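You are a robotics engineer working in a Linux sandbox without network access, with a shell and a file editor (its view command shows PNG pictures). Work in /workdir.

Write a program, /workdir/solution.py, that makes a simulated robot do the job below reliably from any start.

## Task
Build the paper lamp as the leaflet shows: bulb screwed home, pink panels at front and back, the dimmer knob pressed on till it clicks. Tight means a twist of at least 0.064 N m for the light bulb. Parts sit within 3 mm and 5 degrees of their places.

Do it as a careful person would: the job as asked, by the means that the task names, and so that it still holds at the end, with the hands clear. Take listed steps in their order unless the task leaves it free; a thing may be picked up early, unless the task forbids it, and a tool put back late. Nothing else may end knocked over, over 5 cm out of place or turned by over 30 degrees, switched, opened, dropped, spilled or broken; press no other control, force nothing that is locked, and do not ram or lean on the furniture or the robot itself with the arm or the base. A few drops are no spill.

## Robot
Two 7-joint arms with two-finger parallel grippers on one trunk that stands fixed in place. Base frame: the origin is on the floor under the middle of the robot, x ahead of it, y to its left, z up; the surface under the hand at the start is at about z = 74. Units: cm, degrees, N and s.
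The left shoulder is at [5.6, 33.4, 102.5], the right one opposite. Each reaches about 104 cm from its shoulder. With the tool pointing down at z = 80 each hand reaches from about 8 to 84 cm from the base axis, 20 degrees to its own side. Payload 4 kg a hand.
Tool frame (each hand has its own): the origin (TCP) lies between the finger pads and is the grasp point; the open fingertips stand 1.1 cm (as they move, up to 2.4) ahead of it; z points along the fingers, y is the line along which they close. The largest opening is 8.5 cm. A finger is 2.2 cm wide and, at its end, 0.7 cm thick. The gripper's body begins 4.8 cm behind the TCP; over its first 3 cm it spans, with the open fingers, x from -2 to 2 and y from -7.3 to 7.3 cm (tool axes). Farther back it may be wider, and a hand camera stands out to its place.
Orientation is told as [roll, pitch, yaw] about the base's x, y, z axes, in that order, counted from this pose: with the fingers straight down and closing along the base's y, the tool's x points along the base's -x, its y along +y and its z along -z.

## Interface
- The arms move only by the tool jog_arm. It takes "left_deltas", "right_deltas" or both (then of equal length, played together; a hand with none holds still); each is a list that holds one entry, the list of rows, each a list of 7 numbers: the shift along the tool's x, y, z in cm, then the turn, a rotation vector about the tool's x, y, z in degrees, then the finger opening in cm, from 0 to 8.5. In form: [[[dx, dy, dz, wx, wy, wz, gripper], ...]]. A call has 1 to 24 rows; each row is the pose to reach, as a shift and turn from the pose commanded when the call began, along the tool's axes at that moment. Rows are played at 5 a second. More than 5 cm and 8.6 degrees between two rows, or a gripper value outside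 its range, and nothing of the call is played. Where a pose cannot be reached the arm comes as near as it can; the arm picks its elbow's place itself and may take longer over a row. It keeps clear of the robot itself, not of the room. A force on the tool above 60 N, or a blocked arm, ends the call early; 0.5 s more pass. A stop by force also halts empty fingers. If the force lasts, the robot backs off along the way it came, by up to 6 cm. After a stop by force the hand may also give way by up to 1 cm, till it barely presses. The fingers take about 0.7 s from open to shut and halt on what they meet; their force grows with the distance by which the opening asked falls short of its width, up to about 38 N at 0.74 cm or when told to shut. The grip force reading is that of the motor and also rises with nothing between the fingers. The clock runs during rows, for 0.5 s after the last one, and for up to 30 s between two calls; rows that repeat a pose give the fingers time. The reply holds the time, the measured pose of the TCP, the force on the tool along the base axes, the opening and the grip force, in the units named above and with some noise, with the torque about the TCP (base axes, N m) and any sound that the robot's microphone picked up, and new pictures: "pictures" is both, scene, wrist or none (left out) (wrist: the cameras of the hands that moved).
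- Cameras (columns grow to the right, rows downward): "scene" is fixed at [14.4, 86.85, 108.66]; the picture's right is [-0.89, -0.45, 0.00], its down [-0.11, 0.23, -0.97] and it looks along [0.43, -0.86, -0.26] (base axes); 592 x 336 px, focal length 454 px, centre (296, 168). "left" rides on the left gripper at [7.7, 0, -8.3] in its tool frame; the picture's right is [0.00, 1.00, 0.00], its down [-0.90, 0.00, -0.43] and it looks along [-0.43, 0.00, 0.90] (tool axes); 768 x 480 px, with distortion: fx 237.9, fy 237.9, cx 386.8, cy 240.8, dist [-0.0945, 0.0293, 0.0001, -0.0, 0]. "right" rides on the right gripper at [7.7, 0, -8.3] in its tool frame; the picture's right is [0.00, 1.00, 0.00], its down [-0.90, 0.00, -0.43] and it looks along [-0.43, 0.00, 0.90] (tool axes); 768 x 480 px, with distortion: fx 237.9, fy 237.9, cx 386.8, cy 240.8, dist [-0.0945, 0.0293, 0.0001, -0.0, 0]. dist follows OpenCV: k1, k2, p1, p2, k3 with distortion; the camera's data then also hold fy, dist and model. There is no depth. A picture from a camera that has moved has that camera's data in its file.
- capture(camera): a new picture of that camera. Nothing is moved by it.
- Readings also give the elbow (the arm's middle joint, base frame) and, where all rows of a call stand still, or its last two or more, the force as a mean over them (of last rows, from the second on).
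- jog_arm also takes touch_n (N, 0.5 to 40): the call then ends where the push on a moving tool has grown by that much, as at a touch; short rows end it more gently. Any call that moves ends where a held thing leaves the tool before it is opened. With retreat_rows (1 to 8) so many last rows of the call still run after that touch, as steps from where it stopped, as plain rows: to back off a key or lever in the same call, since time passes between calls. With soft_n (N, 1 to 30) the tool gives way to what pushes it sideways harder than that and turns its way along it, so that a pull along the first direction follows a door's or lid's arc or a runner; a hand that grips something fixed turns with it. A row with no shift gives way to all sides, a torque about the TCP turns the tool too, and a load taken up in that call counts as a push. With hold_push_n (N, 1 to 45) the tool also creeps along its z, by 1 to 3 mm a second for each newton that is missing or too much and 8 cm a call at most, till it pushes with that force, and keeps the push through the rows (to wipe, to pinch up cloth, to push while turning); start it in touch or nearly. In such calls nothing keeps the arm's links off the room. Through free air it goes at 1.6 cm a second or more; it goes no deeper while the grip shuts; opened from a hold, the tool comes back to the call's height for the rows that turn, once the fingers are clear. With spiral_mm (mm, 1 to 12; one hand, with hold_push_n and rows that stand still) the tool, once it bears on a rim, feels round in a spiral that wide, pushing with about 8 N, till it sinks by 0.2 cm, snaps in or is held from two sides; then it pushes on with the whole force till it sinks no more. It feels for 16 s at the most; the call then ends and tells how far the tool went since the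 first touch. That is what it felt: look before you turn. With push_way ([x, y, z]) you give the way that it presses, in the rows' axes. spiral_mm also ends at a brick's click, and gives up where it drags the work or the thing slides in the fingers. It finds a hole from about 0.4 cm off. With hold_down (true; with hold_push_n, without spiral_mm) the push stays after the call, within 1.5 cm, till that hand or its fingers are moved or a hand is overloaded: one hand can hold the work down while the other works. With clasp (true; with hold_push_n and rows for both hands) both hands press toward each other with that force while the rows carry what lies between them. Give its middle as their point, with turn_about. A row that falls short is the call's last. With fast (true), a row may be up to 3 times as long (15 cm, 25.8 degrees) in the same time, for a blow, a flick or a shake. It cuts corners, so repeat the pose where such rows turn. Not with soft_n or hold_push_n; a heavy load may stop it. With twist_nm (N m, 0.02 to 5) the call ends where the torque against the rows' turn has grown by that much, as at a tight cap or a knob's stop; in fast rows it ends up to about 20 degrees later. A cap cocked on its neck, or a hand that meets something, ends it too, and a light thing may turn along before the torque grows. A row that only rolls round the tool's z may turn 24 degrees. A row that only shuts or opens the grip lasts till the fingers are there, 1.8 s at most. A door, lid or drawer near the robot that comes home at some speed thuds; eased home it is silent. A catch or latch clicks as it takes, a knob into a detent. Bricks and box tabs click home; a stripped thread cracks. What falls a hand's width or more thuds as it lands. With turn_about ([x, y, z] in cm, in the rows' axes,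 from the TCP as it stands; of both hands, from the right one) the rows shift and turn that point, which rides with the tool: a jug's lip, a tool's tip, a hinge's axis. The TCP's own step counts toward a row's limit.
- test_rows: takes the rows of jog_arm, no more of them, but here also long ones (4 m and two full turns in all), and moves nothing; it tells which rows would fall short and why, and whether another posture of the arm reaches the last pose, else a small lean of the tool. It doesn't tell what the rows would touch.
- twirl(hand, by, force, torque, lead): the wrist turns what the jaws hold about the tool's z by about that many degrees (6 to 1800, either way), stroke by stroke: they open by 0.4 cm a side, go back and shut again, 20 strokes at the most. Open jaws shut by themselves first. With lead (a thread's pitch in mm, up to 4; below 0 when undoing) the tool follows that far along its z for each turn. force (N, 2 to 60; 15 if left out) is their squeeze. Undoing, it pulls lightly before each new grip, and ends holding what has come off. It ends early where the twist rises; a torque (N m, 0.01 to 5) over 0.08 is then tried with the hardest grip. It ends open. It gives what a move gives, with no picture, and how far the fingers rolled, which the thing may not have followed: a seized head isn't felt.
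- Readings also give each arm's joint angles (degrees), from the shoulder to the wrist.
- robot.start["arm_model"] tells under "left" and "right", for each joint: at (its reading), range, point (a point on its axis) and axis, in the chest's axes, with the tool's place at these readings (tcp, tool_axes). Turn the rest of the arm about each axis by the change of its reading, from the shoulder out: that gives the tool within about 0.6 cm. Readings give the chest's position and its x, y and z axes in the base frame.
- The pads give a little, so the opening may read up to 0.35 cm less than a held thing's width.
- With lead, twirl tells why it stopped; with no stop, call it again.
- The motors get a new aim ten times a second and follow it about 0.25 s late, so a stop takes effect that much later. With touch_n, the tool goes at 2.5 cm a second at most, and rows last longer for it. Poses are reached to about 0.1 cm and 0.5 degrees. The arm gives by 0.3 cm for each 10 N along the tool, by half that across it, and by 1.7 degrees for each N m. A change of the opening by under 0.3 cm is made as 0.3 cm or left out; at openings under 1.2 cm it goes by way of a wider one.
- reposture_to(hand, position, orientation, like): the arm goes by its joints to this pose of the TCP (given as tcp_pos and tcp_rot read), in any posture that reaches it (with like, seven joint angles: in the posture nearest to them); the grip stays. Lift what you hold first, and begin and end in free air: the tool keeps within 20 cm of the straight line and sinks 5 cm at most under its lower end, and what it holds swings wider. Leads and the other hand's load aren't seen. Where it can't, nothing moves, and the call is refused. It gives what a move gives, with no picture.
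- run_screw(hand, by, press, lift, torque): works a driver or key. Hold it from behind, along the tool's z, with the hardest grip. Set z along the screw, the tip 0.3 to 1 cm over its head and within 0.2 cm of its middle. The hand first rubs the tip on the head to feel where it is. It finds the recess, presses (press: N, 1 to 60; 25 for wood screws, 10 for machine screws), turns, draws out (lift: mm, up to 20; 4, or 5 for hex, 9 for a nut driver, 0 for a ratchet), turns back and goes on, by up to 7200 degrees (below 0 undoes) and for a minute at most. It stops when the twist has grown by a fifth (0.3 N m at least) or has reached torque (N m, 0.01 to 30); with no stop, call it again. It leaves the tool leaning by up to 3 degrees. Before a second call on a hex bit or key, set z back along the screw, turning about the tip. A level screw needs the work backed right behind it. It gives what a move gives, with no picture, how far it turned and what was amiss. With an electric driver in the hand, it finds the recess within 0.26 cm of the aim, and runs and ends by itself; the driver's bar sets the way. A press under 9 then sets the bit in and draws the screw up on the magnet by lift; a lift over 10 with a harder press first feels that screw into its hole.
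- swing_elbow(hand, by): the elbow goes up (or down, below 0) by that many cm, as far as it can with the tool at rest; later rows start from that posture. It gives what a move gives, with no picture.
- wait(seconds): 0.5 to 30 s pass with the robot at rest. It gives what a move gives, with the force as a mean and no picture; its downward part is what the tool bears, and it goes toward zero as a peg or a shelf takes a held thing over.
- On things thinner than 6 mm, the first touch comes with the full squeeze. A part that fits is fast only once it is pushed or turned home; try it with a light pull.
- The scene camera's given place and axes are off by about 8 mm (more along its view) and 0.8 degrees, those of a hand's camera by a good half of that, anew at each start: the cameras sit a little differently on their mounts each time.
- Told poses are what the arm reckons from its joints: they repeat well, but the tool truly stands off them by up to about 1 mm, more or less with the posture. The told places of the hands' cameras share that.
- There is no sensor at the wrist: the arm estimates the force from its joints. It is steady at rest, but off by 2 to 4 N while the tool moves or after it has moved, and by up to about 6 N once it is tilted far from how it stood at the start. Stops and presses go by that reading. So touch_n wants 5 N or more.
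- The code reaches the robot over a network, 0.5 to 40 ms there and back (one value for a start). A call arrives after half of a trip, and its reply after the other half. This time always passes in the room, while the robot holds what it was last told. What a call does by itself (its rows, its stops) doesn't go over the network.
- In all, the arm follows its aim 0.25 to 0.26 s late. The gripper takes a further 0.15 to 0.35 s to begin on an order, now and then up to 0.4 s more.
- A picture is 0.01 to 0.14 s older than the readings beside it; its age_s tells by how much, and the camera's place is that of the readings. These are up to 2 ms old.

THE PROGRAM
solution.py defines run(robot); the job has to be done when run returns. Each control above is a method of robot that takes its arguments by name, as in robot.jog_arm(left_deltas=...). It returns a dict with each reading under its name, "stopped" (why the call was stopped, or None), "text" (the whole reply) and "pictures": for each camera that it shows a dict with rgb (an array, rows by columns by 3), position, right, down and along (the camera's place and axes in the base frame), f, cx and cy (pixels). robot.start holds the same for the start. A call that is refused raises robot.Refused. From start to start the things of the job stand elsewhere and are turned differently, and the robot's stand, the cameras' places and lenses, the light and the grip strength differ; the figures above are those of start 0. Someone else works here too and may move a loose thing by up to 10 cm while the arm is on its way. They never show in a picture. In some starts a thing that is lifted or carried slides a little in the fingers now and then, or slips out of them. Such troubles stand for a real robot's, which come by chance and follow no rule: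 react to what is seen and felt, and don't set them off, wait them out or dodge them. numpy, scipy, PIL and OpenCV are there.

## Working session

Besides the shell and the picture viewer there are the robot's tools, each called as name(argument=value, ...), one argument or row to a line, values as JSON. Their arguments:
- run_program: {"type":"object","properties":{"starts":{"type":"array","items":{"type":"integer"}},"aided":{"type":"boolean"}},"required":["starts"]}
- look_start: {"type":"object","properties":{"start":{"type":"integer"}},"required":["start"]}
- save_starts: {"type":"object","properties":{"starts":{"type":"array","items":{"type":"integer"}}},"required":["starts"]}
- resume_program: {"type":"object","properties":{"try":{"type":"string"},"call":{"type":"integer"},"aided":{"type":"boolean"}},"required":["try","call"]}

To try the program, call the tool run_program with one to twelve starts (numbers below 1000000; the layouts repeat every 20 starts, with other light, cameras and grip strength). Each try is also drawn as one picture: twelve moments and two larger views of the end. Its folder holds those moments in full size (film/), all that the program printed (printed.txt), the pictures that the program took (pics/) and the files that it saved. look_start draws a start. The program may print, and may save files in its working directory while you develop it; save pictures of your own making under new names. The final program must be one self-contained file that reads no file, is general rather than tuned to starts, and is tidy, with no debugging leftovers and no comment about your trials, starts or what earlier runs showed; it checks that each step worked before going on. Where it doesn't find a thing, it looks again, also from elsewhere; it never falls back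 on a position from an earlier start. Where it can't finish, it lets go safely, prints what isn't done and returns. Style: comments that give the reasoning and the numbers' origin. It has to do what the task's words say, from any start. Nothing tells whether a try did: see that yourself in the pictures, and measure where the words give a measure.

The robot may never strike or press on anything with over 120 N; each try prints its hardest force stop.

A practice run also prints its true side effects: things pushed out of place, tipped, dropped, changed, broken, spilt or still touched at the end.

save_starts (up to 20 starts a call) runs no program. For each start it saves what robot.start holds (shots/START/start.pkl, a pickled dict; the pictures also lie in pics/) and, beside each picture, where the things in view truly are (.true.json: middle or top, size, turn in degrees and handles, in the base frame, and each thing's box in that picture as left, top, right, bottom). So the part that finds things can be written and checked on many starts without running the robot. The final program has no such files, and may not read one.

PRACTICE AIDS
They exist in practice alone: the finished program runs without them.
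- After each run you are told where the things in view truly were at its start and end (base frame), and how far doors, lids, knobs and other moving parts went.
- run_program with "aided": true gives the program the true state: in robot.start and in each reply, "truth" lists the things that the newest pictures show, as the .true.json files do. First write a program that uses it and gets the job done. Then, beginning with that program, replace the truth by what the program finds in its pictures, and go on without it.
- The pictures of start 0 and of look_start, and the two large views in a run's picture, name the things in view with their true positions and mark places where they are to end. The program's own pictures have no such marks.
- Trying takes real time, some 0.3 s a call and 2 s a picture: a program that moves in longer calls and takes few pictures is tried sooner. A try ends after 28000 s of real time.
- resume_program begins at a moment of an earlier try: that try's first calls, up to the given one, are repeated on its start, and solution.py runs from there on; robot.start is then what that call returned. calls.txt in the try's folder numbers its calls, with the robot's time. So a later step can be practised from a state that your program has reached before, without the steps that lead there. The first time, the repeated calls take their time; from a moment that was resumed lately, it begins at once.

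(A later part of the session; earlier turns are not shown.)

```bash
cd /workdir; mkdir -p tmp; python3 -c "
import json,glob,pickle
for s in range(20):
    d=pickle.load(open(f'shots/{s}/start.pkl','rb'))
    print('---',s,d['left_tcp_pos'],d['right_tcp_pos'],d['chest position'],d['pictures']['right']['f'],d['pictures']['scene']['position'])
    seen={}
    for c in ['right','left','scene']:
        for t in json.load(open(f'shots/{s}/pics/000_{c}.true.json'))['things']:
            seen[(t['name'],tuple(t['centre']))]=t
    for t in seen.values(): print('  ',t['name'],t['centre'],t['size'],t['yaw'],t['tilt'])
"
python3 -c "
import cv2,numpy as np
for c in ['right','scene']:
  for k in range(0,20,4) if c=='right' else [0]:
    if c=='right':
        ims=[cv2.imread(f'shots/{s}/pics/000_{c}.png') for s in range(k,k+4)]
        cv2.imwrite(f'tmp/m_{c}_{k}.png',np.vstack([np.hstack(ims[:2]),np.hstack(ims[2:])]))
    else:
        ims=[cv2.imread(f'shots/{s}/pics/000_{c}.png') for s in range(12)]
        cv2.imwrite(f'tmp/m_{c}.png',np.vstack([np.hstack(ims[i:i+3]) for i in range(0,12,3)]))
"
```

```text
--- 0 [45.23, 30.1, 107.39] [44.87, -9.97, 107.53] [-0.02, -0.01, 102.48] 237.9 [ 14.4   86.85 108.66]
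   grooved post [70.1, 30.5, 83.2] [2.0, 2.0, 17.2] -92.0 0
   grooved post [69.9, 25.3, 83.2] [2.0, 2.0, 17.2] -92.0 0
   grooved post [69.7, 20.1, 83.2] [2.0, 2.0, 17.2] -92.0 0
   grooved post [69.5, 14.9, 83.2] [2.0, 2.0, 17.2] -92.0 0
   pink lamp panel [64.8, -29.5, 81.5] [9.3, 0.4, 13.9] -7.0 2
   white lamp panel [64.2, -34.5, 81.5] [9.3, 0.4, 13.9] -7.0 2
   pink lamp panel [63.6, -39.0, 81.5] [9.3, 0.4, 13.9] -7.0 2
   white lamp panel [62.9, -44.0, 81.5] [9.3, 0.4, 13.9] -7.0 2
   top frame [44.3, 16.4, 74.6] [13.2, 13.2, 1.2] 113.0 0
   lamp lid [45.6, 38.5, 75.6] [9.0, 9.0, 3.3] -13.0 0
   light bulb [57.0, 11.5, 75.4] [3.5, 3.5, 6.4] -174.0 78
   dimmer knob [61.0, -22.2, 74.8] [2.6, 2.6, 1.7] -132.0 0
   lamp plinth [55.9, -5.0, 76.2] [15.0, 19.0, 4.4] -90.0 0
   post holder [69.7, 20.0, 75.1] [26.0, 7.0, 2.2] -92.0 0
--- 1 [52.87, 33.6, 99.92] [44.64, -10.97, 105.72] [-0.02, -0.0, 102.47] 237.9 [  4.06 -77.42 130.26]
   grooved post [59.3, 33.3, 83.2] [2.0, 2.0, 17.2] -80.0 0
   grooved post [60.1, 28.2, 83.2] [2.0, 2.0, 17.2] -80.0 0
   grooved post [61.0, 23.0, 83.2] [2.0, 2.0, 17.2] -80.0 0
   grooved post [61.9, 17.9, 83.2] [2.0, 2.0, 17.2] -80.0 0
   pink lamp panel [60.0, -29.8, 81.5] [9.3, 0.4, 13.9] -30.0 2
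   white lamp panel [57.5, -34.1, 81.5] [9.3, 0.4, 13.9] -30.0 2
   pink lamp panel [55.1, -38.1, 81.5] [9.3, 0.4, 13.9] -30.0 2
   white lamp panel [52.6, -42.4, 81.5] [9.3, 0.4, 13.9] -30.0 2
   top frame [33.9, 19.9, 74.6] [13.2, 13.2, 1.2] -72.0 0
   lamp lid [40.4, 38.8, 75.6] [9.0, 9.0, 3.3] 24.0 0
   light bulb [50.1, 9.1, 75.4] [3.5, 3.5, 6.4] -134.0 78
   dimmer knob [33.4, -18.1, 74.8] [2.6, 2.6, 1.7] 54.0 0
   post holder [61.0, 22.9, 75.1] [26.0, 7.0, 2.2] -80.0 0
   lamp plinth [45.9, -5.0, 76.2] [15.0, 19.0, 4.4] -90.0 0
   beige kit box [81.9, 47.0, 77.5] [24.0, 17.0, 7.0] -87.0 0
   panel holder [56.3, -36.1, 75.3] [20.0, 11.2, 2.6] -120.0 0
--- 2 [48.71, 24.18, 104.76] [45.06, -9.05, 106.55] [-0.01, 0.01, 102.49] 237.9 [ 11.2  -76.02 116.19]
   grooved post [60.0, 27.7, 83.2] [2.0, 2.0, 17.2] -91.0 0
   grooved post [59.9, 22.5, 83.2] [2.0, 2.0, 17.2] -91.0 0
   grooved post [59.8, 17.3, 83.2] [2.0, 2.0, 17.2] -91.0 0
   grooved post [59.7, 12.1, 83.2] [2.0, 2.0, 17.2] -91.0 0
   pink lamp panel [58.9, -21.0, 81.5] [9.3, 0.4, 13.9] -1.0 2
   white lamp panel [58.8, -26.0, 81.5] [9.3, 0.4, 13.9] -1.0 2
   pink lamp panel [58.7, -30.6, 81.5] [9.3, 0.4, 13.9] -1.0 2
   white lamp panel [58.6, -35.6, 81.5] [9.3, 0.4, 13.9] -1.0 2
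   top frame [35.7, 15.5, 74.6] [13.2, 13.2, 1.2] -75.0 0
   lamp lid [42.8, 30.1, 75.6] [9.0, 9.0, 3.3] 4.0 0
   light bulb [51.6, 7.5, 75.4] [3.5, 3.5, 6.4] -38.0 78
   dimmer knob [33.9, -19.2, 74.8] [2.6, 2.6, 1.7] -95.0 0
   lamp plinth [45.9, -5.0, 76.2] [15.0, 19.0, 4.4] -90.0 0
   post holder [59.8, 17.2, 75.1] [26.0, 7.0, 2.2] -91.0 0
   panel holder [58.7, -28.3, 75.3] [20.0, 11.2, 2.6] -91.0 0
   lamp leaflet [77.9, -2.3, 87.3] [42.0, 19.3, 26.5] -91.0 0
--- 3 [41.84, 19.1, 108.86] [43.66, -14.4, 106.77] [-0.01, -0.01, 102.48] 237.9 [ 23.21  72.63 124.72]
   grooved post [67.1, 26.2, 83.2] [2.0, 2.0, 17.2] -88.0 0
   grooved post [67.2, 21.0, 83.2] [2.0, 2.0, 17.2] -88.0 0
   grooved post [67.4, 15.8, 83.2] [2.0, 2.0, 17.2] -88.0 0
   grooved post [67.6, 10.6, 83.2] [2.0, 2.0, 17.2] -88.0 0
   pink lamp panel [65.1, -31.8, 81.5] [9.3, 0.4, 13.9] -24.0 2
   white lamp panel [63.1, -36.3, 81.5] [9.3, 0.4, 13.9] -24.0 2
   pink lamp panel [61.2, -40.5, 81.5] [9.3, 0.4, 13.9] -24.0 2
   white lamp panel [59.2, -45.1, 81.5] [9.3, 0.4, 13.9] -24.0 2
   top frame [40.2, 11.0, 74.6] [13.2, 13.2, 1.2] 5.0 0
   lamp lid [54.4, 29.5, 75.6] [9.0, 9.0, 3.3] -153.0 0
   light bulb [67.8, 5.0, 77.7] [3.5, 3.5, 6.4] -88.0 0
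   dimmer knob [38.6, -26.6, 74.8] [2.6, 2.6, 1.7] -23.0 0
   lamp plinth [50.9, -10.0, 76.2] [15.0, 19.0, 4.4] -90.0 0
   post holder [67.4, 15.7, 75.1] [26.0, 7.0, 2.2] -88.0 0
   panel holder [62.1, -38.4, 75.3] [20.0, 11.2, 2.6] -114.0 0
--- 4 [47.96, 25.49, 99.35] [52.56, -13.64, 100.51] [-0.01, -0.0, 102.49] 237.9 [ 27.89 -76.56 125.71]
   grooved post [67.4, 28.9, 83.2] [2.0, 2.0, 17.2] -89.0 0
   grooved post [67.5, 23.7, 83.2] [2.0, 2.0, 17.2] -89.0 0
   grooved post [67.7, 18.5, 83.2] [2.0, 2.0, 17.2] -89.0 0
   grooved post [67.8, 13.3, 83.2] [2.0, 2.0, 17.2] -89.0 0
   pink lamp panel [60.9, -20.6, 81.5] [9.3, 0.4, 13.9] -6.0 2
   white lamp panel [60.4, -25.6, 81.5] [9.3, 0.4, 13.9] -6.0 2
   pink lamp panel [59.9, -30.1, 81.5] [9.3, 0.4, 13.9] -6.0 2
   white lamp panel [59.3, -35.1, 81.5] [9.3, 0.4, 13.9] -6.0 2
   top frame [41.1, 13.8, 74.6] [13.2, 13.2, 1.2] -12.0 0
   lamp lid [45.6, 36.8, 75.6] [9.0, 9.0, 3.3] -148.0 0
   light bulb [56.5, 10.1, 75.4] [3.5, 3.5, 6.4] -171.0 78
   dimmer knob [47.7, -20.6, 74.8] [2.6, 2.6, 1.7] -152.0 0
   lamp plinth [50.9, -5.0, 76.2] [15.0, 19.0, 4.4] -90.0 0
   panel holder [60.1, -27.9, 75.3] [20.0, 11.2, 2.6] -96.0 0
   post holder [67.7, 18.4, 75.1] [26.0, 7.0, 2.2] -89.0 0
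   lamp leaflet [85.4, -2.0, 87.3] [42.0, 19.3, 26.5] -92.0 0
--- 5 [50.37, 32.76, 100.37] [42.51, -17.57, 106.49] [-0.01, -0.0, 102.46] 237.9 [ 16.11 -80.51 120.36]
   grooved post [66.8, 27.1, 83.2] [2.0, 2.0, 17.2] -94.0 0
   grooved post [66.5, 21.9, 83.2] [2.0, 2.0, 17.2] -94.0 0
   grooved post [66.1, 16.8, 83.2] [2.0, 2.0, 17.2] -94.0 0
   grooved post [65.8, 11.6, 83.2] [2.0, 2.0, 17.2] -94.0 0
   pink lamp panel [53.8, -26.6, 81.5] [9.3, 0.4, 13.9] 10.0 2
   white lamp panel [54.7, -31.6, 81.5] [9.3, 0.4, 13.9] 10.0 2
   pink lamp panel [55.5, -36.1, 81.5] [9.3, 0.4, 13.9] 10.0 2
   white lamp panel [56.4, -41.0, 81.5] [9.3, 0.4, 13.9] 10.0 2
   top frame [43.7, 13.7, 74.6] [13.2, 13.2, 1.2] -121.0 0
   lamp lid [55.1, 38.9, 75.6] [9.0, 9.0, 3.3] -112.0 0
   light bulb [65.4, 6.0, 77.7] [3.5, 3.5, 6.4] -94.0 0
   dimmer knob [42.7, -24.1, 74.8] [2.6, 2.6, 1.7] 112.0 0
   lamp plinth [50.9, -10.0, 76.2] [15.0, 19.0, 4.4] -90.0 0
   post holder [66.1, 16.7, 75.1] [26.0, 7.0, 2.2] -94.0 0
   panel holder [55.1, -33.8, 75.3] [20.0, 11.2, 2.6] -80.0 0
   lamp leaflet [77.6, -22.0, 87.3] [42.0, 19.3, 26.5] -82.0 0
--- 6 [49.51, 22.49, 100.4] [43.88, -13.71, 106.0] [0.01, 0.01, 102.46] 237.9 [ 12.42 -81.21 123.81]
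   grooved post [58.2, 21.4, 83.2] [2.0, 2.0, 17.2] -84.0 0
   grooved post [58.8, 16.3, 83.2] [2.0, 2.0, 17.2] -84.0 0
   grooved post [59.3, 11.1, 83.2] [2.0, 2.0, 17.2] -84.0 0
   grooved post [59.9, 5.9, 83.2] [2.0, 2.0, 17.2] -84.0 0
   pink lamp panel [54.2, -30.6, 81.5] [9.3, 0.4, 13.9] -4.0 2
   white lamp panel [53.9, -35.6, 81.5] [9.3, 0.4, 13.9] -4.0 2
   pink lamp panel [53.6, -40.1, 81.5] [9.3, 0.4, 13.9] -4.0 2
   white lamp panel [53.3, -45.1, 81.5] [9.3, 0.4, 13.9] -4.0 2
   top frame [37.5, 3.0, 74.6] [13.2, 13.2, 1.2] -168.0 0
   lamp lid [46.1, 28.0, 75.6] [9.0, 9.0, 3.3] 7.0 0
   light bulb [60.2, -8.5, 75.4] [3.5, 3.5, 6.4] 64.0 78
   dimmer knob [31.6, -30.1, 74.8] [2.6, 2.6, 1.7] 103.0 0
   post holder [59.3, 11.0, 75.1] [26.0, 7.0, 2.2] -84.0 0
   lamp plinth [45.9, -15.0, 76.2] [15.0, 19.0, 4.4] -90.0 0
   lamp leaflet [77.1, -14.3, 87.3] [42.0, 19.3, 26.5] -89.0 0
   panel holder [53.8, -37.8, 75.3] [20.0, 11.2, 2.6] -94.0 0
--- 7 [44.23, 31.61, 110.07] [44.9, -9.78, 103.66] [-0.02, 0.01, 102.49] 237.9 [ 25.32 -82.55 122.66]
   grooved post [60.6, 33.0, 83.2] [2.0, 2.0, 17.2] -89.0 0
   grooved post [60.7, 27.8, 83.2] [2.0, 2.0, 17.2] -89.0 0
   grooved post [60.7, 22.6, 83.2] [2.0, 2.0, 17.2] -89.0 0
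   grooved post [60.8, 17.4, 83.2] [2.0, 2.0, 17.2] -89.0 0
   pink lamp panel [50.3, -24.1, 81.5] [9.3, 0.4, 13.9] 15.0 2
   white lamp panel [51.6, -28.9, 81.5] [9.3, 0.4, 13.9] 15.0 2
   pink lamp panel [52.9, -33.3, 81.5] [9.3, 0.4, 13.9] 15.0 2
   white lamp panel [54.2, -38.1, 81.5] [9.3, 0.4, 13.9] 15.0 2
   top frame [40.5, 20.9, 74.6] [13.2, 13.2, 1.2] 168.0 0
   lamp lid [40.5, 40.4, 75.6] [9.0, 9.0, 3.3] 10.0 0
   light bulb [51.9, 20.3, 75.4] [3.5, 3.5, 6.4] -145.0 78
   dimmer knob [39.9, -19.6, 74.8] [2.6, 2.6, 1.7] -92.0 0
   lamp plinth [50.9, 0.0, 76.2] [15.0, 19.0, 4.4] -90.0 0
   panel holder [52.2, -31.1, 75.3] [20.0, 11.2, 2.6] -75.0 0
   post holder [60.7, 22.5, 75.1] [26.0, 7.0, 2.2] -89.0 0
   lamp leaflet [83.8, -3.4, 87.3] [42.0, 19.3, 26.5] -91.0 0
--- 8 [45.62, 29.63, 110.06] [37.26, -5.06, 108.11] [0.0, -0.01, 102.48] 237.9 [ 20.19 -83.01 111.63]
   grooved post [56.1, 33.4, 83.2] [2.0, 2.0, 17.2] -79.0 0
   grooved post [57.1, 28.3, 83.2] [2.0, 2.0, 17.2] -79.0 0
   grooved post [58.2, 23.2, 83.2] [2.0, 2.0, 17.2] -79.0 0
   grooved post [59.2, 18.1, 83.2] [2.0, 2.0, 17.2] -79.0 0
   pink lamp panel [57.5, -22.0, 81.5] [9.3, 0.4, 13.9] 7.0 2
   white lamp panel [58.1, -26.9, 81.5] [9.3, 0.4, 13.9] 7.0 2
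   pink lamp panel [58.7, -31.5, 81.5] [9.3, 0.4, 13.9] 7.0 2
   white lamp panel [59.4, -36.4, 81.5] [9.3, 0.4, 13.9] 7.0 2
   top frame [31.4, 24.0, 74.6] [13.2, 13.2, 1.2] -24.0 0
   lamp lid [32.0, 40.9, 75.6] [9.0, 9.0, 3.3] -57.0 0
   light bulb [46.1, 16.3, 75.4] [3.5, 3.5, 6.4] -131.0 78
   dimmer knob [38.8, -17.9, 74.8] [2.6, 2.6, 1.7] -170.0 0
   lamp plinth [45.9, 0.0, 76.2] [15.0, 19.0, 4.4] -90.0 0
   post holder [58.2, 23.1, 75.1] [26.0, 7.0, 2.2] -79.0 0
--- 9 [47.73, 25.99, 103.85] [45.23, -8.19, 108.39] [0.0, -0.01, 102.48] 237.9 [ 10.8  -78.55 114.2 ]
   grooved post [62.6, 28.4, 83.2] [2.0, 2.0, 17.2] -90.0 0
   grooved post [62.6, 23.2, 83.2] [2.0, 2.0, 17.2] -90.0 0
   grooved post [62.5, 18.0, 83.2] [2.0, 2.0, 17.2] -90.0 0
   grooved post [62.5, 12.8, 83.2] [2.0, 2.0, 17.2] -90.0 0
   pink lamp panel [54.9, -17.6, 81.5] [9.3, 0.4, 13.9] 7.0 2
   white lamp panel [55.5, -22.6, 81.5] [9.3, 0.4, 13.9] 7.0 2
   pink lamp panel [56.1, -27.1, 81.5] [9.3, 0.4, 13.9] 7.0 2
   white lamp panel [56.7, -32.1, 81.5] [9.3, 0.4, 13.9] 7.0 2
   top frame [38.1, 17.3, 74.6] [13.2, 13.2, 1.2] -108.0 0
   lamp lid [30.2, 33.0, 75.6] [9.0, 9.0, 3.3] -164.0 0
   light bulb [51.2, 18.7, 75.4] [3.5, 3.5, 6.4] 130.0 78
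   dimmer knob [36.9, -15.2, 74.8] [2.6, 2.6, 1.7] -145.0 0
   post holder [62.5, 17.9, 75.1] [26.0, 7.0, 2.2] -90.0 0
   lamp plinth [45.9, 0.0, 76.2] [15.0, 19.0, 4.4] -90.0 0
   panel holder [55.8, -24.9, 75.3] [20.0, 11.2, 2.6] -83.0 0
   lamp leaflet [79.9, -7.0, 87.3] [42.0, 19.3, 26.5] -86.0 0
--- 10 [50.89, 36.63, 108.56] [52.38, -14.43, 100.24] [-0.01, 0.0, 102.47] 237.9 [  9.07  78.08 107.97]
   grooved post [67.0, 26.4, 83.2] [2.0, 2.0, 17.2] -87.0 0
   grooved post [67.2, 21.2, 83.2] [2.0, 2.0, 17.2] -87.0 0
   grooved post [67.4, 16.0, 83.2] [2.0, 2.0, 17.2] -87.0 0
   grooved post [67.7, 10.8, 83.2] [2.0, 2.0, 17.2] -87.0 0
   pink lamp panel [59.5, -23.9, 81.5] [9.3, 0.4, 13.9] -10.0 2
   white lamp panel [58.6, -28.8, 81.5] [9.3, 0.4, 13.9] -10.0 2
   pink lamp panel [57.8, -33.3, 81.5] [9.3, 0.4, 13.9] -10.0 2
   white lamp panel [57.0, -38.2, 81.5] [9.3, 0.4, 13.9] -10.0 2
   top frame [37.4, 17.7, 74.6] [13.2, 13.2, 1.2] -175.0 0
   lamp lid [43.1, 33.6, 75.6] [9.0, 9.0, 3.3] 80.0 0
   light bulb [55.8, 15.9, 75.4] [3.5, 3.5, 6.4] 85.0 78
   dimmer knob [45.1, -12.8, 74.8] [2.6, 2.6, 1.7] 49.0 0
   lamp plinth [50.9, 0.0, 76.2] [15.0, 19.0, 4.4] -90.0 0
   panel holder [58.2, -31.1, 75.3] [20.0, 11.2, 2.6] -100.0 0
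   lamp leaflet [84.4, -5.0, 87.3] [42.0, 19.3, 26.5] -87.0 0
   post holder [67.4, 15.9, 75.1] [26.0, 7.0, 2.2] -87.0 0
--- 11 [41.75, 19.32, 110.01] [52.38, -14.45, 101.73] [-0.01, 0.0, 102.47] 237.9 [ -1.34 -71.77 108.13]
   grooved post [67.7, 31.3, 83.2] [2.0, 2.0, 17.2] -80.0 0
   grooved post [68.6, 26.2, 83.2] [2.0, 2.0, 17.2] -80.0 0
   grooved post [69.5, 21.1, 83.2] [2.0, 2.0, 17.2] -80.0 0
   grooved post [70.4, 15.9, 83.2] [2.0, 2.0, 17.2] -80.0 0
   pink lamp panel [64.9, -23.0, 81.5] [9.3, 0.4, 13.9] 7.0 2
   white lamp panel [65.5, -27.9, 81.5] [9.3, 0.4, 13.9] 7.0 2
   pink lamp panel [66.1, -32.5, 81.5] [9.3, 0.4, 13.9] 7.0 2
   white lamp panel [66.8, -37.4, 81.5] [9.3, 0.4, 13.9] 7.0 2
   top frame [49.1, 9.9, 74.6] [13.2, 13.2, 1.2] 100.0 0
   lamp lid [44.8, 24.6, 75.6] [9.0, 9.0, 3.3] -6.0 0
   light bulb [69.7, 3.4, 75.4] [3.5, 3.5, 6.4] -168.0 78
   dimmer knob [43.7, -21.4, 74.8] [2.6, 2.6, 1.7] -168.0 0
   lamp plinth [55.9, -10.0, 76.2] [15.0, 19.0, 4.4] -90.0 0
   panel holder [65.8, -30.2, 75.3] [20.0, 11.2, 2.6] -83.0 0
   lamp leaflet [89.9, -15.1, 87.3] [42.0, 19.3, 26.5] -89.0 0
   post holder [69.5, 21.0, 75.1] [26.0, 7.0, 2.2] -80.0 0
--- 12 [46.16, 28.63, 108.09] [53.74, -8.06, 99.72] [-0.01, -0.01, 102.48] 237.9 [ -0.21 -73.71 116.85]
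   grooved post [64.3, 31.9, 83.2] [2.0, 2.0, 17.2] -92.0 0
   grooved post [64.1, 26.7, 83.2] [2.0, 2.0, 17.2] -92.0 0
   grooved post [63.9, 21.5, 83.2] [2.0, 2.0, 17.2] -92.0 0
   grooved post [63.7, 16.3, 83.2] [2.0, 2.0, 17.2] -92.0 0
   pink lamp panel [58.4, -25.0, 81.5] [9.3, 0.4, 13.9] 16.0 2
   white lamp panel [59.8, -29.8, 81.5] [9.3, 0.4, 13.9] 16.0 2
   pink lamp panel [61.0, -34.2, 81.5] [9.3, 0.4, 13.9] 16.0 2
   white lamp panel [62.4, -39.0, 81.5] [9.3, 0.4, 13.9] 16.0 2
   top frame [44.7, 14.2, 74.6] [13.2, 13.2, 1.2] -96.0 0
   lamp lid [44.0, 36.4, 75.6] [9.0, 9.0, 3.3] -19.0 0
   light bulb [59.5, 6.1, 75.4] [3.5, 3.5, 6.4] -97.0 78
   dimmer knob [32.9, -13.4, 74.8] [2.6, 2.6, 1.7] -153.0 0
   lamp plinth [50.9, -5.0, 76.2] [15.0, 19.0, 4.4] -90.0 0
   lamp leaflet [82.7, -16.1, 87.3] [42.0, 19.3, 26.5] -94.0 0
   panel holder [60.4, -32.0, 75.3] [20.0, 11.2, 2.6] -74.0 0
   post holder [63.9, 21.4, 75.1] [26.0, 7.0, 2.2] -92.0 0
--- 13 [46.48, 28.16, 108.62] [53.61, -9.17, 99.48] [-0.01, 0.01, 102.49] 237.9 [  7.11 -77.35 105.51]
   grooved post [63.6, 31.6, 83.2] [2.0, 2.0, 17.2] -88.0 0
   grooved post [63.8, 26.4, 83.2] [2.0, 2.0, 17.2] -88.0 0
   grooved post [64.0, 21.2, 83.2] [2.0, 2.0, 17.2] -88.0 0
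   grooved post [64.1, 16.0, 83.2] [2.0, 2.0, 17.2] -88.0 0
   pink lamp panel [58.2, -26.6, 81.5] [9.3, 0.4, 13.9] 27.0 2
   white lamp panel [60.4, -31.0, 81.5] [9.3, 0.4, 13.9] 27.0 2
   pink lamp panel [62.5, -35.1, 81.5] [9.3, 0.4, 13.9] 27.0 2
   white lamp panel [64.8, -39.6, 81.5] [9.3, 0.4, 13.9] 27.0 2
   top frame [46.4, 21.1, 74.6] [13.2, 13.2, 1.2] 116.0 0
   lamp lid [49.5, 38.3, 75.6] [9.0, 9.0, 3.3] -174.0 0
   light bulb [51.7, 8.0, 75.4] [3.5, 3.5, 6.4] -167.0 78
   dimmer knob [39.5, -18.5, 74.8] [2.6, 2.6, 1.7] -153.0 0
   lamp plinth [50.9, -5.0, 76.2] [15.0, 19.0, 4.4] -90.0 0
   panel holder [61.5, -33.1, 75.3] [20.0, 11.2, 2.6] -63.0 0
   lamp leaflet [84.8, -10.7, 87.3] [42.0, 19.3, 26.5] -89.0 0
   post holder [64.0, 21.1, 75.1] [26.0, 7.0, 2.2] -88.0 0
--- 14 [50.51, 37.13, 101.83] [37.37, -4.62, 107.49] [0.0, -0.0, 102.49] 237.9 [  6.26 -69.98 122.13]
   grooved post [70.4, 38.3, 83.2] [2.0, 2.0, 17.2] -94.0 0
   grooved post [70.1, 33.1, 83.2] [2.0, 2.0, 17.2] -94.0 0
   grooved post [69.7, 27.9, 83.2] [2.0, 2.0, 17.2] -94.0 0
   grooved post [69.4, 22.7, 83.2] [2.0, 2.0, 17.2] -94.0 0
   pink lamp panel [65.8, -24.1, 81.5] [9.3, 0.4, 13.9] -16.0 2
   white lamp panel [64.4, -28.9, 81.5] [9.3, 0.4, 13.9] -16.0 2
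   pink lamp panel [63.1, -33.3, 81.5] [9.3, 0.4, 13.9] -16.0 2
   white lamp panel [61.7, -38.1, 81.5] [9.3, 0.4, 13.9] -16.0 2
   top frame [43.8, 17.3, 74.6] [13.2, 13.2, 1.2] 101.0 0
   lamp lid [55.0, 34.8, 75.6] [9.0, 9.0, 3.3] 176.0 0
   light bulb [56.3, 13.2, 75.4] [3.5, 3.5, 6.4] -167.0 78
   dimmer knob [44.5, -15.8, 74.8] [2.6, 2.6, 1.7] -85.0 0
   post holder [69.7, 27.8, 75.1] [26.0, 7.0, 2.2] -94.0 0
   lamp plinth [55.9, 0.0, 76.2] [15.0, 19.0, 4.4] -90.0 0
--- 15 [48.27, 42.1, 108.59] [37.35, -4.64, 107.3] [-0.01, -0.01, 102.48] 237.9 [ 12.32 -73.96 126.33]
   grooved post [62.8, 40.3, 83.2] [2.0, 2.0, 17.2] -97.0 0
   grooved post [62.2, 35.2, 83.2] [2.0, 2.0, 17.2] -97.0 0
   grooved post [61.6, 30.0, 83.2] [2.0, 2.0, 17.2] -97.0 0
   grooved post [61.0, 24.8, 83.2] [2.0, 2.0, 17.2] -97.0 0
   pink lamp panel [56.0, -16.1, 81.5] [9.3, 0.4, 13.9] -4.0 2
   white lamp panel [55.6, -21.1, 81.5] [9.3, 0.4, 13.9] -4.0 2
   pink lamp panel [55.3, -25.6, 81.5] [9.3, 0.4, 13.9] -4.0 2
   white lamp panel [54.9, -30.6, 81.5] [9.3, 0.4, 13.9] -4.0 2
   top frame [38.0, 18.8, 74.6] [13.2, 13.2, 1.2] 8.0 0
   lamp lid [31.9, 40.1, 75.6] [9.0, 9.0, 3.3] 36.0 0
   light bulb [49.3, 17.2, 75.4] [3.5, 3.5, 6.4] 140.0 78
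   dimmer knob [34.5, -13.7, 74.8] [2.6, 2.6, 1.7] 174.0 0
   lamp plinth [45.9, 0.0, 76.2] [15.0, 19.0, 4.4] -90.0 0
   post holder [61.6, 29.9, 75.1] [26.0, 7.0, 2.2] -97.0 0
   panel holder [55.5, -23.3, 75.3] [20.0, 11.2, 2.6] -94.0 0
--- 16 [54.08, 38.87, 100.21] [53.18, -11.06, 101.0] [0.0, -0.01, 102.49] 237.9 [-139.72  180.2   188.81]
   grooved post [68.0, 24.8, 83.2] [2.0, 2.0, 17.2] -94.0 0
   grooved post [67.6, 19.6, 83.2] [2.0, 2.0, 17.2] -94.0 0
   grooved post [67.3, 14.4, 83.2] [2.0, 2.0, 17.2] -94.0 0
   grooved post [66.9, 9.2, 83.2] [2.0, 2.0, 17.2] -94.0 0
   pink lamp panel [60.7, -20.6, 81.5] [9.3, 0.4, 13.9] -3.0 2
   white lamp panel [60.4, -25.6, 81.5] [9.3, 0.4, 13.9] -3.0 2
   pink lamp panel [60.1, -30.1, 81.5] [9.3, 0.4, 13.9] -3.0 2
   white lamp panel [59.8, -35.1, 81.5] [9.3, 0.4, 13.9] -3.0 2
   top frame [41.1, 21.6, 74.6] [13.2, 13.2, 1.2] -156.0 0
   lamp lid [48.7, 43.4, 75.6] [9.0, 9.0, 3.3] 157.0 0
   light bulb [56.8, 14.0, 75.4] [3.5, 3.5, 6.4] -40.0 78
   dimmer knob [33.9, -14.4, 74.8] [2.6, 2.6, 1.7] 146.0 0
   lamp plinth [50.9, 0.0, 76.2] [15.0, 19.0, 4.4] -90.0 0
   panel holder [60.2, -27.8, 75.3] [20.0, 11.2, 2.6] -93.0 0
   post holder [67.3, 14.3, 75.1] [26.0, 7.0, 2.2] -94.0 0
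   lamp leaflet [85.0, 4.7, 87.3] [42.0, 19.3, 26.5] -84.0 0
--- 17 [40.73, 21.43, 108.56] [42.94, -16.46, 109.61] [0.0, 0.0, 102.48] 237.9 [ -4.38 -69.52 113.06]
   grooved post [56.6, 30.7, 83.2] [2.0, 2.0, 17.2] -85.0 0
   grooved post [57.0, 25.5, 83.2] [2.0, 2.0, 17.2] -85.0 0
   grooved post [57.4, 20.4, 83.2] [2.0, 2.0, 17.2] -85.0 0
   grooved post [57.8, 15.2, 83.2] [2.0, 2.0, 17.2] -85.0 0
   pink lamp panel [60.2, -26.1, 81.5] [9.3, 0.4, 13.9] 8.0 2
   white lamp panel [60.9, -31.0, 81.5] [9.3, 0.4, 13.9] 8.0 2
   pink lamp panel [61.5, -35.5, 81.5] [9.3, 0.4, 13.9] 8.0 2
   white lamp panel [62.2, -40.5, 81.5] [9.3, 0.4, 13.9] 8.0 2
   top frame [37.9, 10.2, 74.6] [13.2, 13.2, 1.2] -103.0 0
   lamp lid [70.2, 17.5, 75.6] [9.0, 9.0, 3.3] 130.0 0
   light bulb [53.2, 2.1, 75.4] [3.5, 3.5, 6.4] -45.0 78
   dimmer knob [35.6, -27.4, 74.8] [2.6, 2.6, 1.7] 62.0 0
   lamp plinth [50.9, -10.0, 76.2] [15.0, 19.0, 4.4] -90.0 0
   post holder [57.4, 20.3, 75.1] [26.0, 7.0, 2.2] -85.0 0
   panel holder [61.2, -33.3, 75.3] [20.0, 11.2, 2.6] -82.0 0
--- 18 [42.78, 33.56, 107.15] [45.4, -7.41, 107.47] [0.0, 0.0, 102.48] 237.9 [ -0.32 -69.69 106.42]
   grooved post [65.8, 35.2, 83.2] [2.0, 2.0, 17.2] -82.0 0
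   grooved post [66.6, 30.0, 83.2] [2.0, 2.0, 17.2] -82.0 0
   grooved post [67.3, 24.9, 83.2] [2.0, 2.0, 17.2] -82.0 0
   grooved post [68.1, 19.7, 83.2] [2.0, 2.0, 17.2] -82.0 0
   pink lamp panel [61.6, -19.6, 81.5] [9.3, 0.4, 13.9] 15.0 2
   white lamp panel [62.9, -24.4, 81.5] [9.3, 0.4, 13.9] 15.0 2
   pink lamp panel [64.1, -28.8, 81.5] [9.3, 0.4, 13.9] 15.0 2
   white lamp panel [65.4, -33.7, 81.5] [9.3, 0.4, 13.9] 15.0 2
   top frame [46.8, 22.3, 74.6] [13.2, 13.2, 1.2] -144.0 0
   lamp lid [41.2, 43.1, 75.6] [9.0, 9.0, 3.3] -136.0 0
   light bulb [59.3, 20.7, 75.4] [3.5, 3.5, 6.4] 126.0 78
   dimmer knob [42.0, -13.9, 74.8] [2.6, 2.6, 1.7] 17.0 0
   lamp plinth [55.9, 0.0, 76.2] [15.0, 19.0, 4.4] -90.0 0
   post holder [67.3, 24.8, 75.1] [26.0, 7.0, 2.2] -82.0 0
   panel holder [63.5, -26.6, 75.3] [20.0, 11.2, 2.6] -75.0 0
--- 19 [50.66, 44.0, 102.38] [44.99, -9.5, 103.62] [-0.0, 0.01, 102.49] 237.9 [ 11.39 -75.71 128.7 ]
   grooved post [47.2, 34.6, 83.2] [2.0, 2.0, 17.2] -65.0 0
   grooved post [49.4, 29.9, 83.2] [2.0, 2.0, 17.2] -65.0 0
   grooved post [51.6, 25.1, 83.2] [2.0, 2.0, 17.2] -65.0 0
   grooved post [53.8, 20.4, 83.2] [2.0, 2.0, 17.2] -65.0 0
   pink lamp panel [57.5, -20.4, 81.5] [9.3, 0.4, 13.9] -10.0 2
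   white lamp panel [56.7, -25.3, 81.5] [9.3, 0.4, 13.9] -10.0 2
   pink lamp panel [55.9, -29.8, 81.5] [9.3, 0.4, 13.9] -10.0 2
   white lamp panel [55.1, -34.7, 81.5] [9.3, 0.4, 13.9] -10.0 2
   top frame [33.0, 13.8, 74.6] [13.2, 13.2, 1.2] -159.0 0
   lamp lid [33.4, 36.8, 75.6] [9.0, 9.0, 3.3] 29.0 0
   light bulb [61.5, 1.7, 75.4] [3.5, 3.5, 6.4] 129.0 78
   dimmer knob [37.8, -22.5, 74.8] [2.6, 2.6, 1.7] -147.0 0
   lamp plinth [45.9, -5.0, 76.2] [15.0, 19.0, 4.4] -90.0 0
   post holder [51.6, 25.1, 75.1] [26.0, 7.0, 2.2] -65.0 0
   panel holder [56.3, -27.6, 75.3] [20.0, 11.2, 2.6] -100.0 0
   lamp leaflet [79.4, -11.4, 87.3] [42.0, 19.3, 26.5] -96.0 0
```

View /workdir/tmp/m_scene.png

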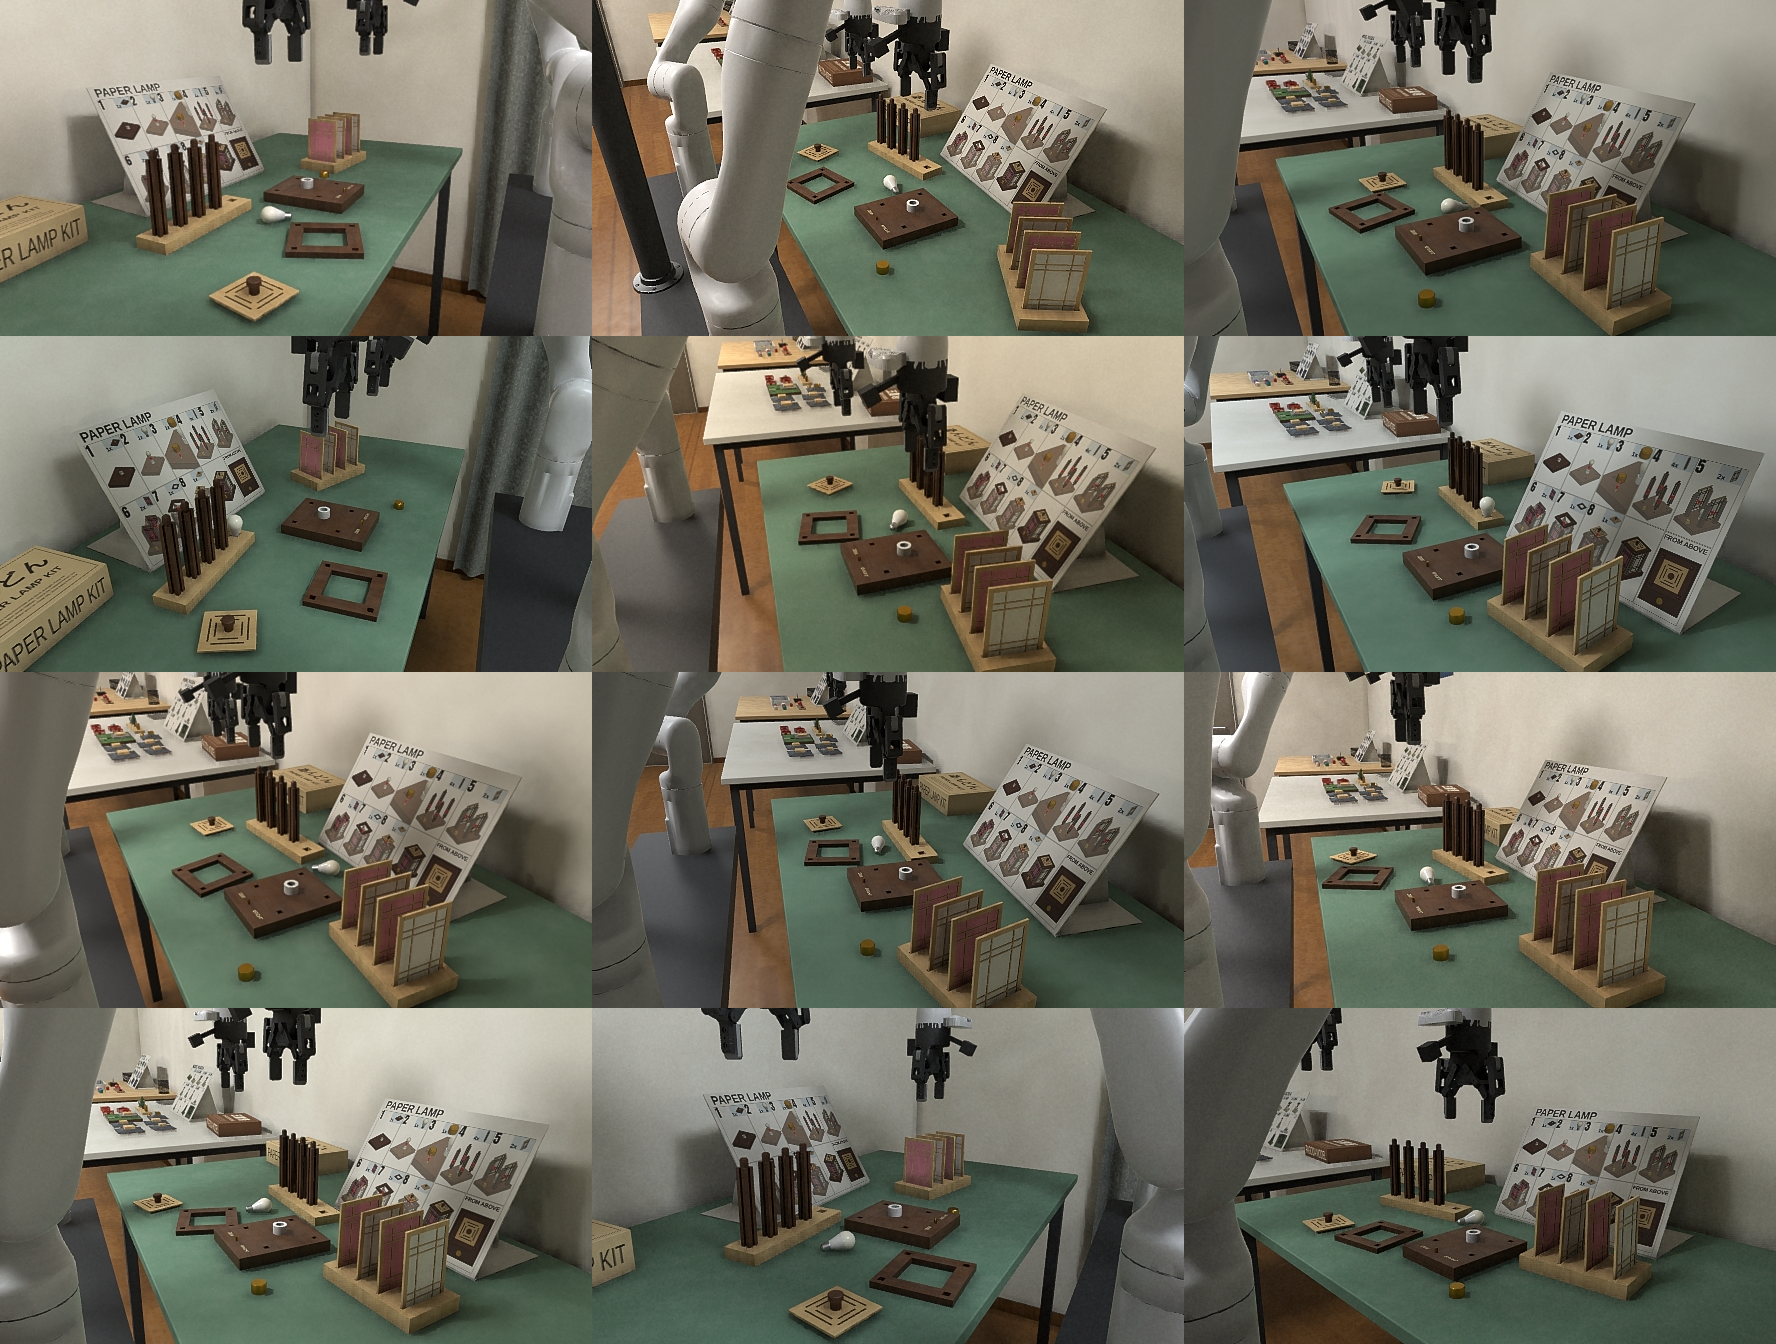

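```bash
cd /workdir; mkdir -p dev; cat > dev/base.py <<'EOF'
import numpy as np, cv2, pickle
from scipy.spatial.transform import Rotation as Rot
R0=np.diag([-1.,1.,-1.])
def rpy2R(rpy): return Rot.from_euler('xyz',rpy,degrees=True).as_matrix()@R0
def R2rpy(R): return Rot.from_matrix(R@R0).as_euler('xyz',degrees=True)
class Arm:
    def __init__(s,robot,name,shared):
        s.r=robot;s.n=name;s.sh=shared;s.g=min(8.5,shared['last'][name+'_opening'])
    def __getitem__(s,k): return np.array(s.sh['last'][s.n+'_'+k])
    @property
    def p(s): return s['tcp_pos']
    @property
    def R(s): return rpy2R(s['tcp_rot'])
    def jog(s,rows,**k):
        o=s.r.jog_arm(**{s.n+'_deltas':[[[float(x) for x in r] for r in rows]]},**k); s.sh['last']=o; return o
    def go(s,p=None,rpy=None,g=None,step=4.0,hold=0,**k):
        p=s.p if p is None else np.array(p,float)
        R=s.R if rpy is None else rpy2R(rpy)
        if g is not None: s.g=g
        while True:
            d=s.R.T@(p-s.p); w=Rot.from_matrix(s.R.T@R).as_rotvec(degrees=True)
            n=int(max(1,np.ceil(np.linalg.norm(d)/step),np.ceil(np.linalg.norm(w)/8)))
            rows=[list(d*i/n)+list(w*i/n)+[s.g] for i in range(1,n+1)]
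            rows+=[rows[-1]]*hold
            o=s.jog(rows[:24],**k)
            if len(rows)<=24 or o['stopped']: return o
    def cap(s):
        o=s.r.capture(camera=s.n); return o
EOF
cat > dev/ex1.py <<'EOF'
def run(robot):
    sh={'last':robot.start}
    L=Arm(robot,'left',sh);Rr=Arm(robot,'right',sh)
    def shot(a,p,rpy):
        o=a.go(p,rpy,hold=2); o=a.go(p,rpy); print(p,rpy,a.p,a['tcp_rot'],a['joint angles'],o['stopped'])
        o=a.cap(); print(list(o.keys()))
    # leaflet at 84,-5
    print(robot.capture(camera='right')['text'])
    shot(Rr,[60,-5,104],[0,-30,0])
    shot(Rr,[72,-16,99],[0,-35,0])
    shot(Rr,[72,-5,99],[0,-35,0])
    shot(Rr,[72,6,100],[0,-35,0])
    shot(Rr,[72,-16,95],[0,-20,0])
    shot(Rr,[72,-5,95],[0,-20,0])
    shot(Rr,[72,-5,88],[0,-20,0])
    shot(Rr,[72,-13,88],[0,-20,0])
    shot(Rr,[60,-5,95],[0,0,0])
    shot(Rr,[52,0,84],[0,0,0])
    shot(Rr,[45,0,82],[0,0,0])
    shot(Rr,[45,-12.8,80],[0,0,0])
    shot(Rr,[45,-12.8,97],[0,0,0])
    shot(Rr,[58,-31,94],[0,0,0])
    shot(Rr,[50,-31,100],[0,0,0])
    shot(L,[66,18,97],[0,0,0])
    shot(L,[66,24,95],[0,0,0])
    shot(L,[55,18,97],[0,0,0])
    shot(L,[55,16,82],[0,0,0])
    shot(L,[40,18,82],[0,0,0])
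    shot(L,[43,33,83],[0,0,0])
EOF
cat dev/base.py dev/ex1.py > solution.py
```

```text
(no output)
```

run_program(
  starts=[10],
  aided=true,
)

```text
start 10: the program ran to its end; ended at 53 s after 64 calls; force stops 0; side effects: none; picture: runs/002_start10/film.png
truly, at the start (base frame, cm): grooved post middle [67.0, 26.4, 83.2], turned -87.0 degrees; grooved post middle [67.2, 21.2, 83.2], turned -87.0 degrees; grooved post middle [67.4, 16.0, 83.2], turned -87.0 degrees; grooved post middle [67.7, 10.8, 83.2], turned -87.0 degrees; pink lamp panel middle [59.5, -23.9, 81.5], turned -10.0 degrees; white lamp panel middle [58.6, -28.8, 81.5], turned -10.0 degrees; pink lamp panel middle [57.8, -33.3, 81.5], turned -10.0 degrees; white lamp panel middle [57.0, -38.2, 81.5], turned -10.0 degrees; top frame middle [37.4, 17.7, 74.6], turned -175.0 degrees; lamp lid middle [43.1, 33.6, 75.6], turned 80.0 degrees; light bulb middle [55.8, 15.9, 75.4], turned 85.0 degrees; dimmer knob middle [45.1, -12.8, 74.8], turned 49.0 degrees; lamp plinth middle [50.9, 0.0, 76.2], turned -90.0 degrees; panel holder middle [58.2, -31.1, 75.3], turned -100.0 degrees; lamp leaflet middle [84.4, -5.0, 87.3], turned -87.0 degrees; post holder middle [67.4, 15.9, 75.1], turned -87.0 degrees
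truly, at the end (base frame, cm): grooved post middle [67.0, 26.4, 83.2], turned -87.0 degrees; grooved post middle [67.2, 21.2, 83.2], turned -87.0 degrees; grooved post middle [67.4, 16.0, 83.2], turned -87.0 degrees; grooved post middle [67.7, 10.8, 83.2], turned -87.0 degrees; pink lamp panel middle [59.5, -23.9, 81.5], turned -10.0 degrees; white lamp panel middle [58.6, -28.8, 81.5], turned -10.0 degrees; pink lamp panel middle [57.8, -33.3, 81.5], turned -10.0 degrees; white lamp panel middle [57.0, -38.2, 81.5], turned -10.0 degrees; top frame middle [37.4, 17.7, 74.6], turned -175.0 degrees; lamp lid middle [43.1, 33.6, 75.6], turned 80.0 degrees; light bulb middle [55.8, 15.9, 75.4], turned 85.0 degrees; dimmer knob middle [45.1, -12.8, 74.8], turned 49.0 degrees; panel holder middle [58.2, -31.1, 75.3], turned -100.0 degrees; post holder middle [67.4, 15.9, 75.1], turned -87.0 degrees; lamp plinth middle [50.9, 0.0, 76.2], turned -90.0 degrees
ruth', 'pictures']
[72, -5, 88] [0, -20, 0] [72.05 -5.02 87.94] [  0.  -20.1   0.2] [ 14.3  54.9 -29.6  59.6  40.8  56.7 132.2] None
['stopped', 'text', 'taken', 'truth', 'pictures']
[72, -13, 88] [0, -20, 0] [ 71.96 -13.06  88.01] [  0.1 -20.   -0.1] [  5.1  50.9 -30.7  68.9  40.5  51.3 135.8] None
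['stopped', 'text', 'taken', 'truth', 'pictures']
[60, -5, 95] [0, 0, 0] [60.06 -5.04 95.04] [ 0.1 -0.2 -0.1] [ 12.8  49.9 -36.8  54.9  27.6  82.2 137.5] None
['stopped', 'text', 'taken', 'truth', 'pictures']
[52, 0, 84] [0, 0, 0] [5.200e+01 3.000e-02 8.394e+01] [-0.2  0.2 -0.2] [ 17.9  51.2 -34.8  75.6  30.   62.7 123.3] None
['stopped', 'text', 'taken', 'truth', 'pictures']
[45, 0, 82] [0, 0, 0] [ 4.497e+01 -1.000e-02  8.201e+01] [ 0.  -0.1  0.2] [ 20.   46.7 -34.5  90.1  31.2  53.  115. ] None
['stopped', 'text', 'taken', 'truth', 'pictures']
[45, -12.8, 80] [0, 0, 0] [ 45.   -12.81  80.1 ] [ 0.4  0.1 -0.2] [  4.1  42.4 -34.8 105.7  34.   42.7 122.2] None
['stopped', 'text', 'taken', 'truth', 'pictures']
[45, -12.8, 97] [0, 0, 0] [ 45.06 -12.76  96.92] [-0.2  0.2  0.3] [ -2.6  29.  -45.5  92.4  21.9  68.1 132.7] None
['stopped', 'text', 'taken', 'truth', 'pictures']
[58, -31, 94] [0, 0, 0] [ 57.93 -30.98  93.98] [ 0.1 -0.2  0. ] [-21.   39.9 -41.9  79.4  27.   70.5 156.9] None
['stopped', 'text', 'taken', 'truth', 'pictures']
[50, -31, 100] [0, 0, 0] [ 49.97 -30.99  99.98] [0.1 0.  0. ] [-28.5  27.3 -46.9  89.1  20.4  72.6 158.6] None
['stopped', 'text', 'taken', 'truth', 'pictures']
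[66, 18, 97] [0, 0, 0] [65.98 18.02 96.95] [ 0.  -0.1 -0.1] [  33.8   53.1   56.6   51.2  -41.9   91.8 -173.1] None
['stopped', 'text', 'taken', 'truth', 'pictures']
[66, 24, 95] [0, 0, 0] [66.   24.01 94.94] [-0.2  0.4  0.2] [  30.3   53.1   57.6   57.   -42.5   88.6 -165.4] None
['stopped', 'text', 'taken', 'truth', 'pictures']
[55, 18, 97] [0, 0, 0] [54.99 18.05 96.99] [-0.1 -0.3 -0.2] [  50.3   41.    62.4   80.6  -36.3   79.5 -167.4] None
['stopped', 'text', 'taken', 'truth', 'pictures']
[55, 16, 82] [0, 0, 0] [54.97 15.99 82.02] [0.1 0.4 0.3] [  49.6   52.7   55.6   90.1  -47.1   63.6 -162.4] None
['stopped', 'text', 'taken', 'truth', 'pictures']
[40, 18, 82] [0, 0, 0] [40.05 18.   81.93] [ 0.1 -0.2  0.2] [  63.5   39.8   58.5  120.2  -47.7   47.3 -155.7] None
['stopped', 'text', 'taken', 'truth', 'pictures']
[43, 33, 83] [0, 0, 0] [42.93 33.01 83.02] [-0.1  0.1  0.3] [  39.7   37.6   58.1  119.8  -44.5   47.8 -134.6] None
['stopped', 'text', 'taken', 'truth', 'pictures']
```

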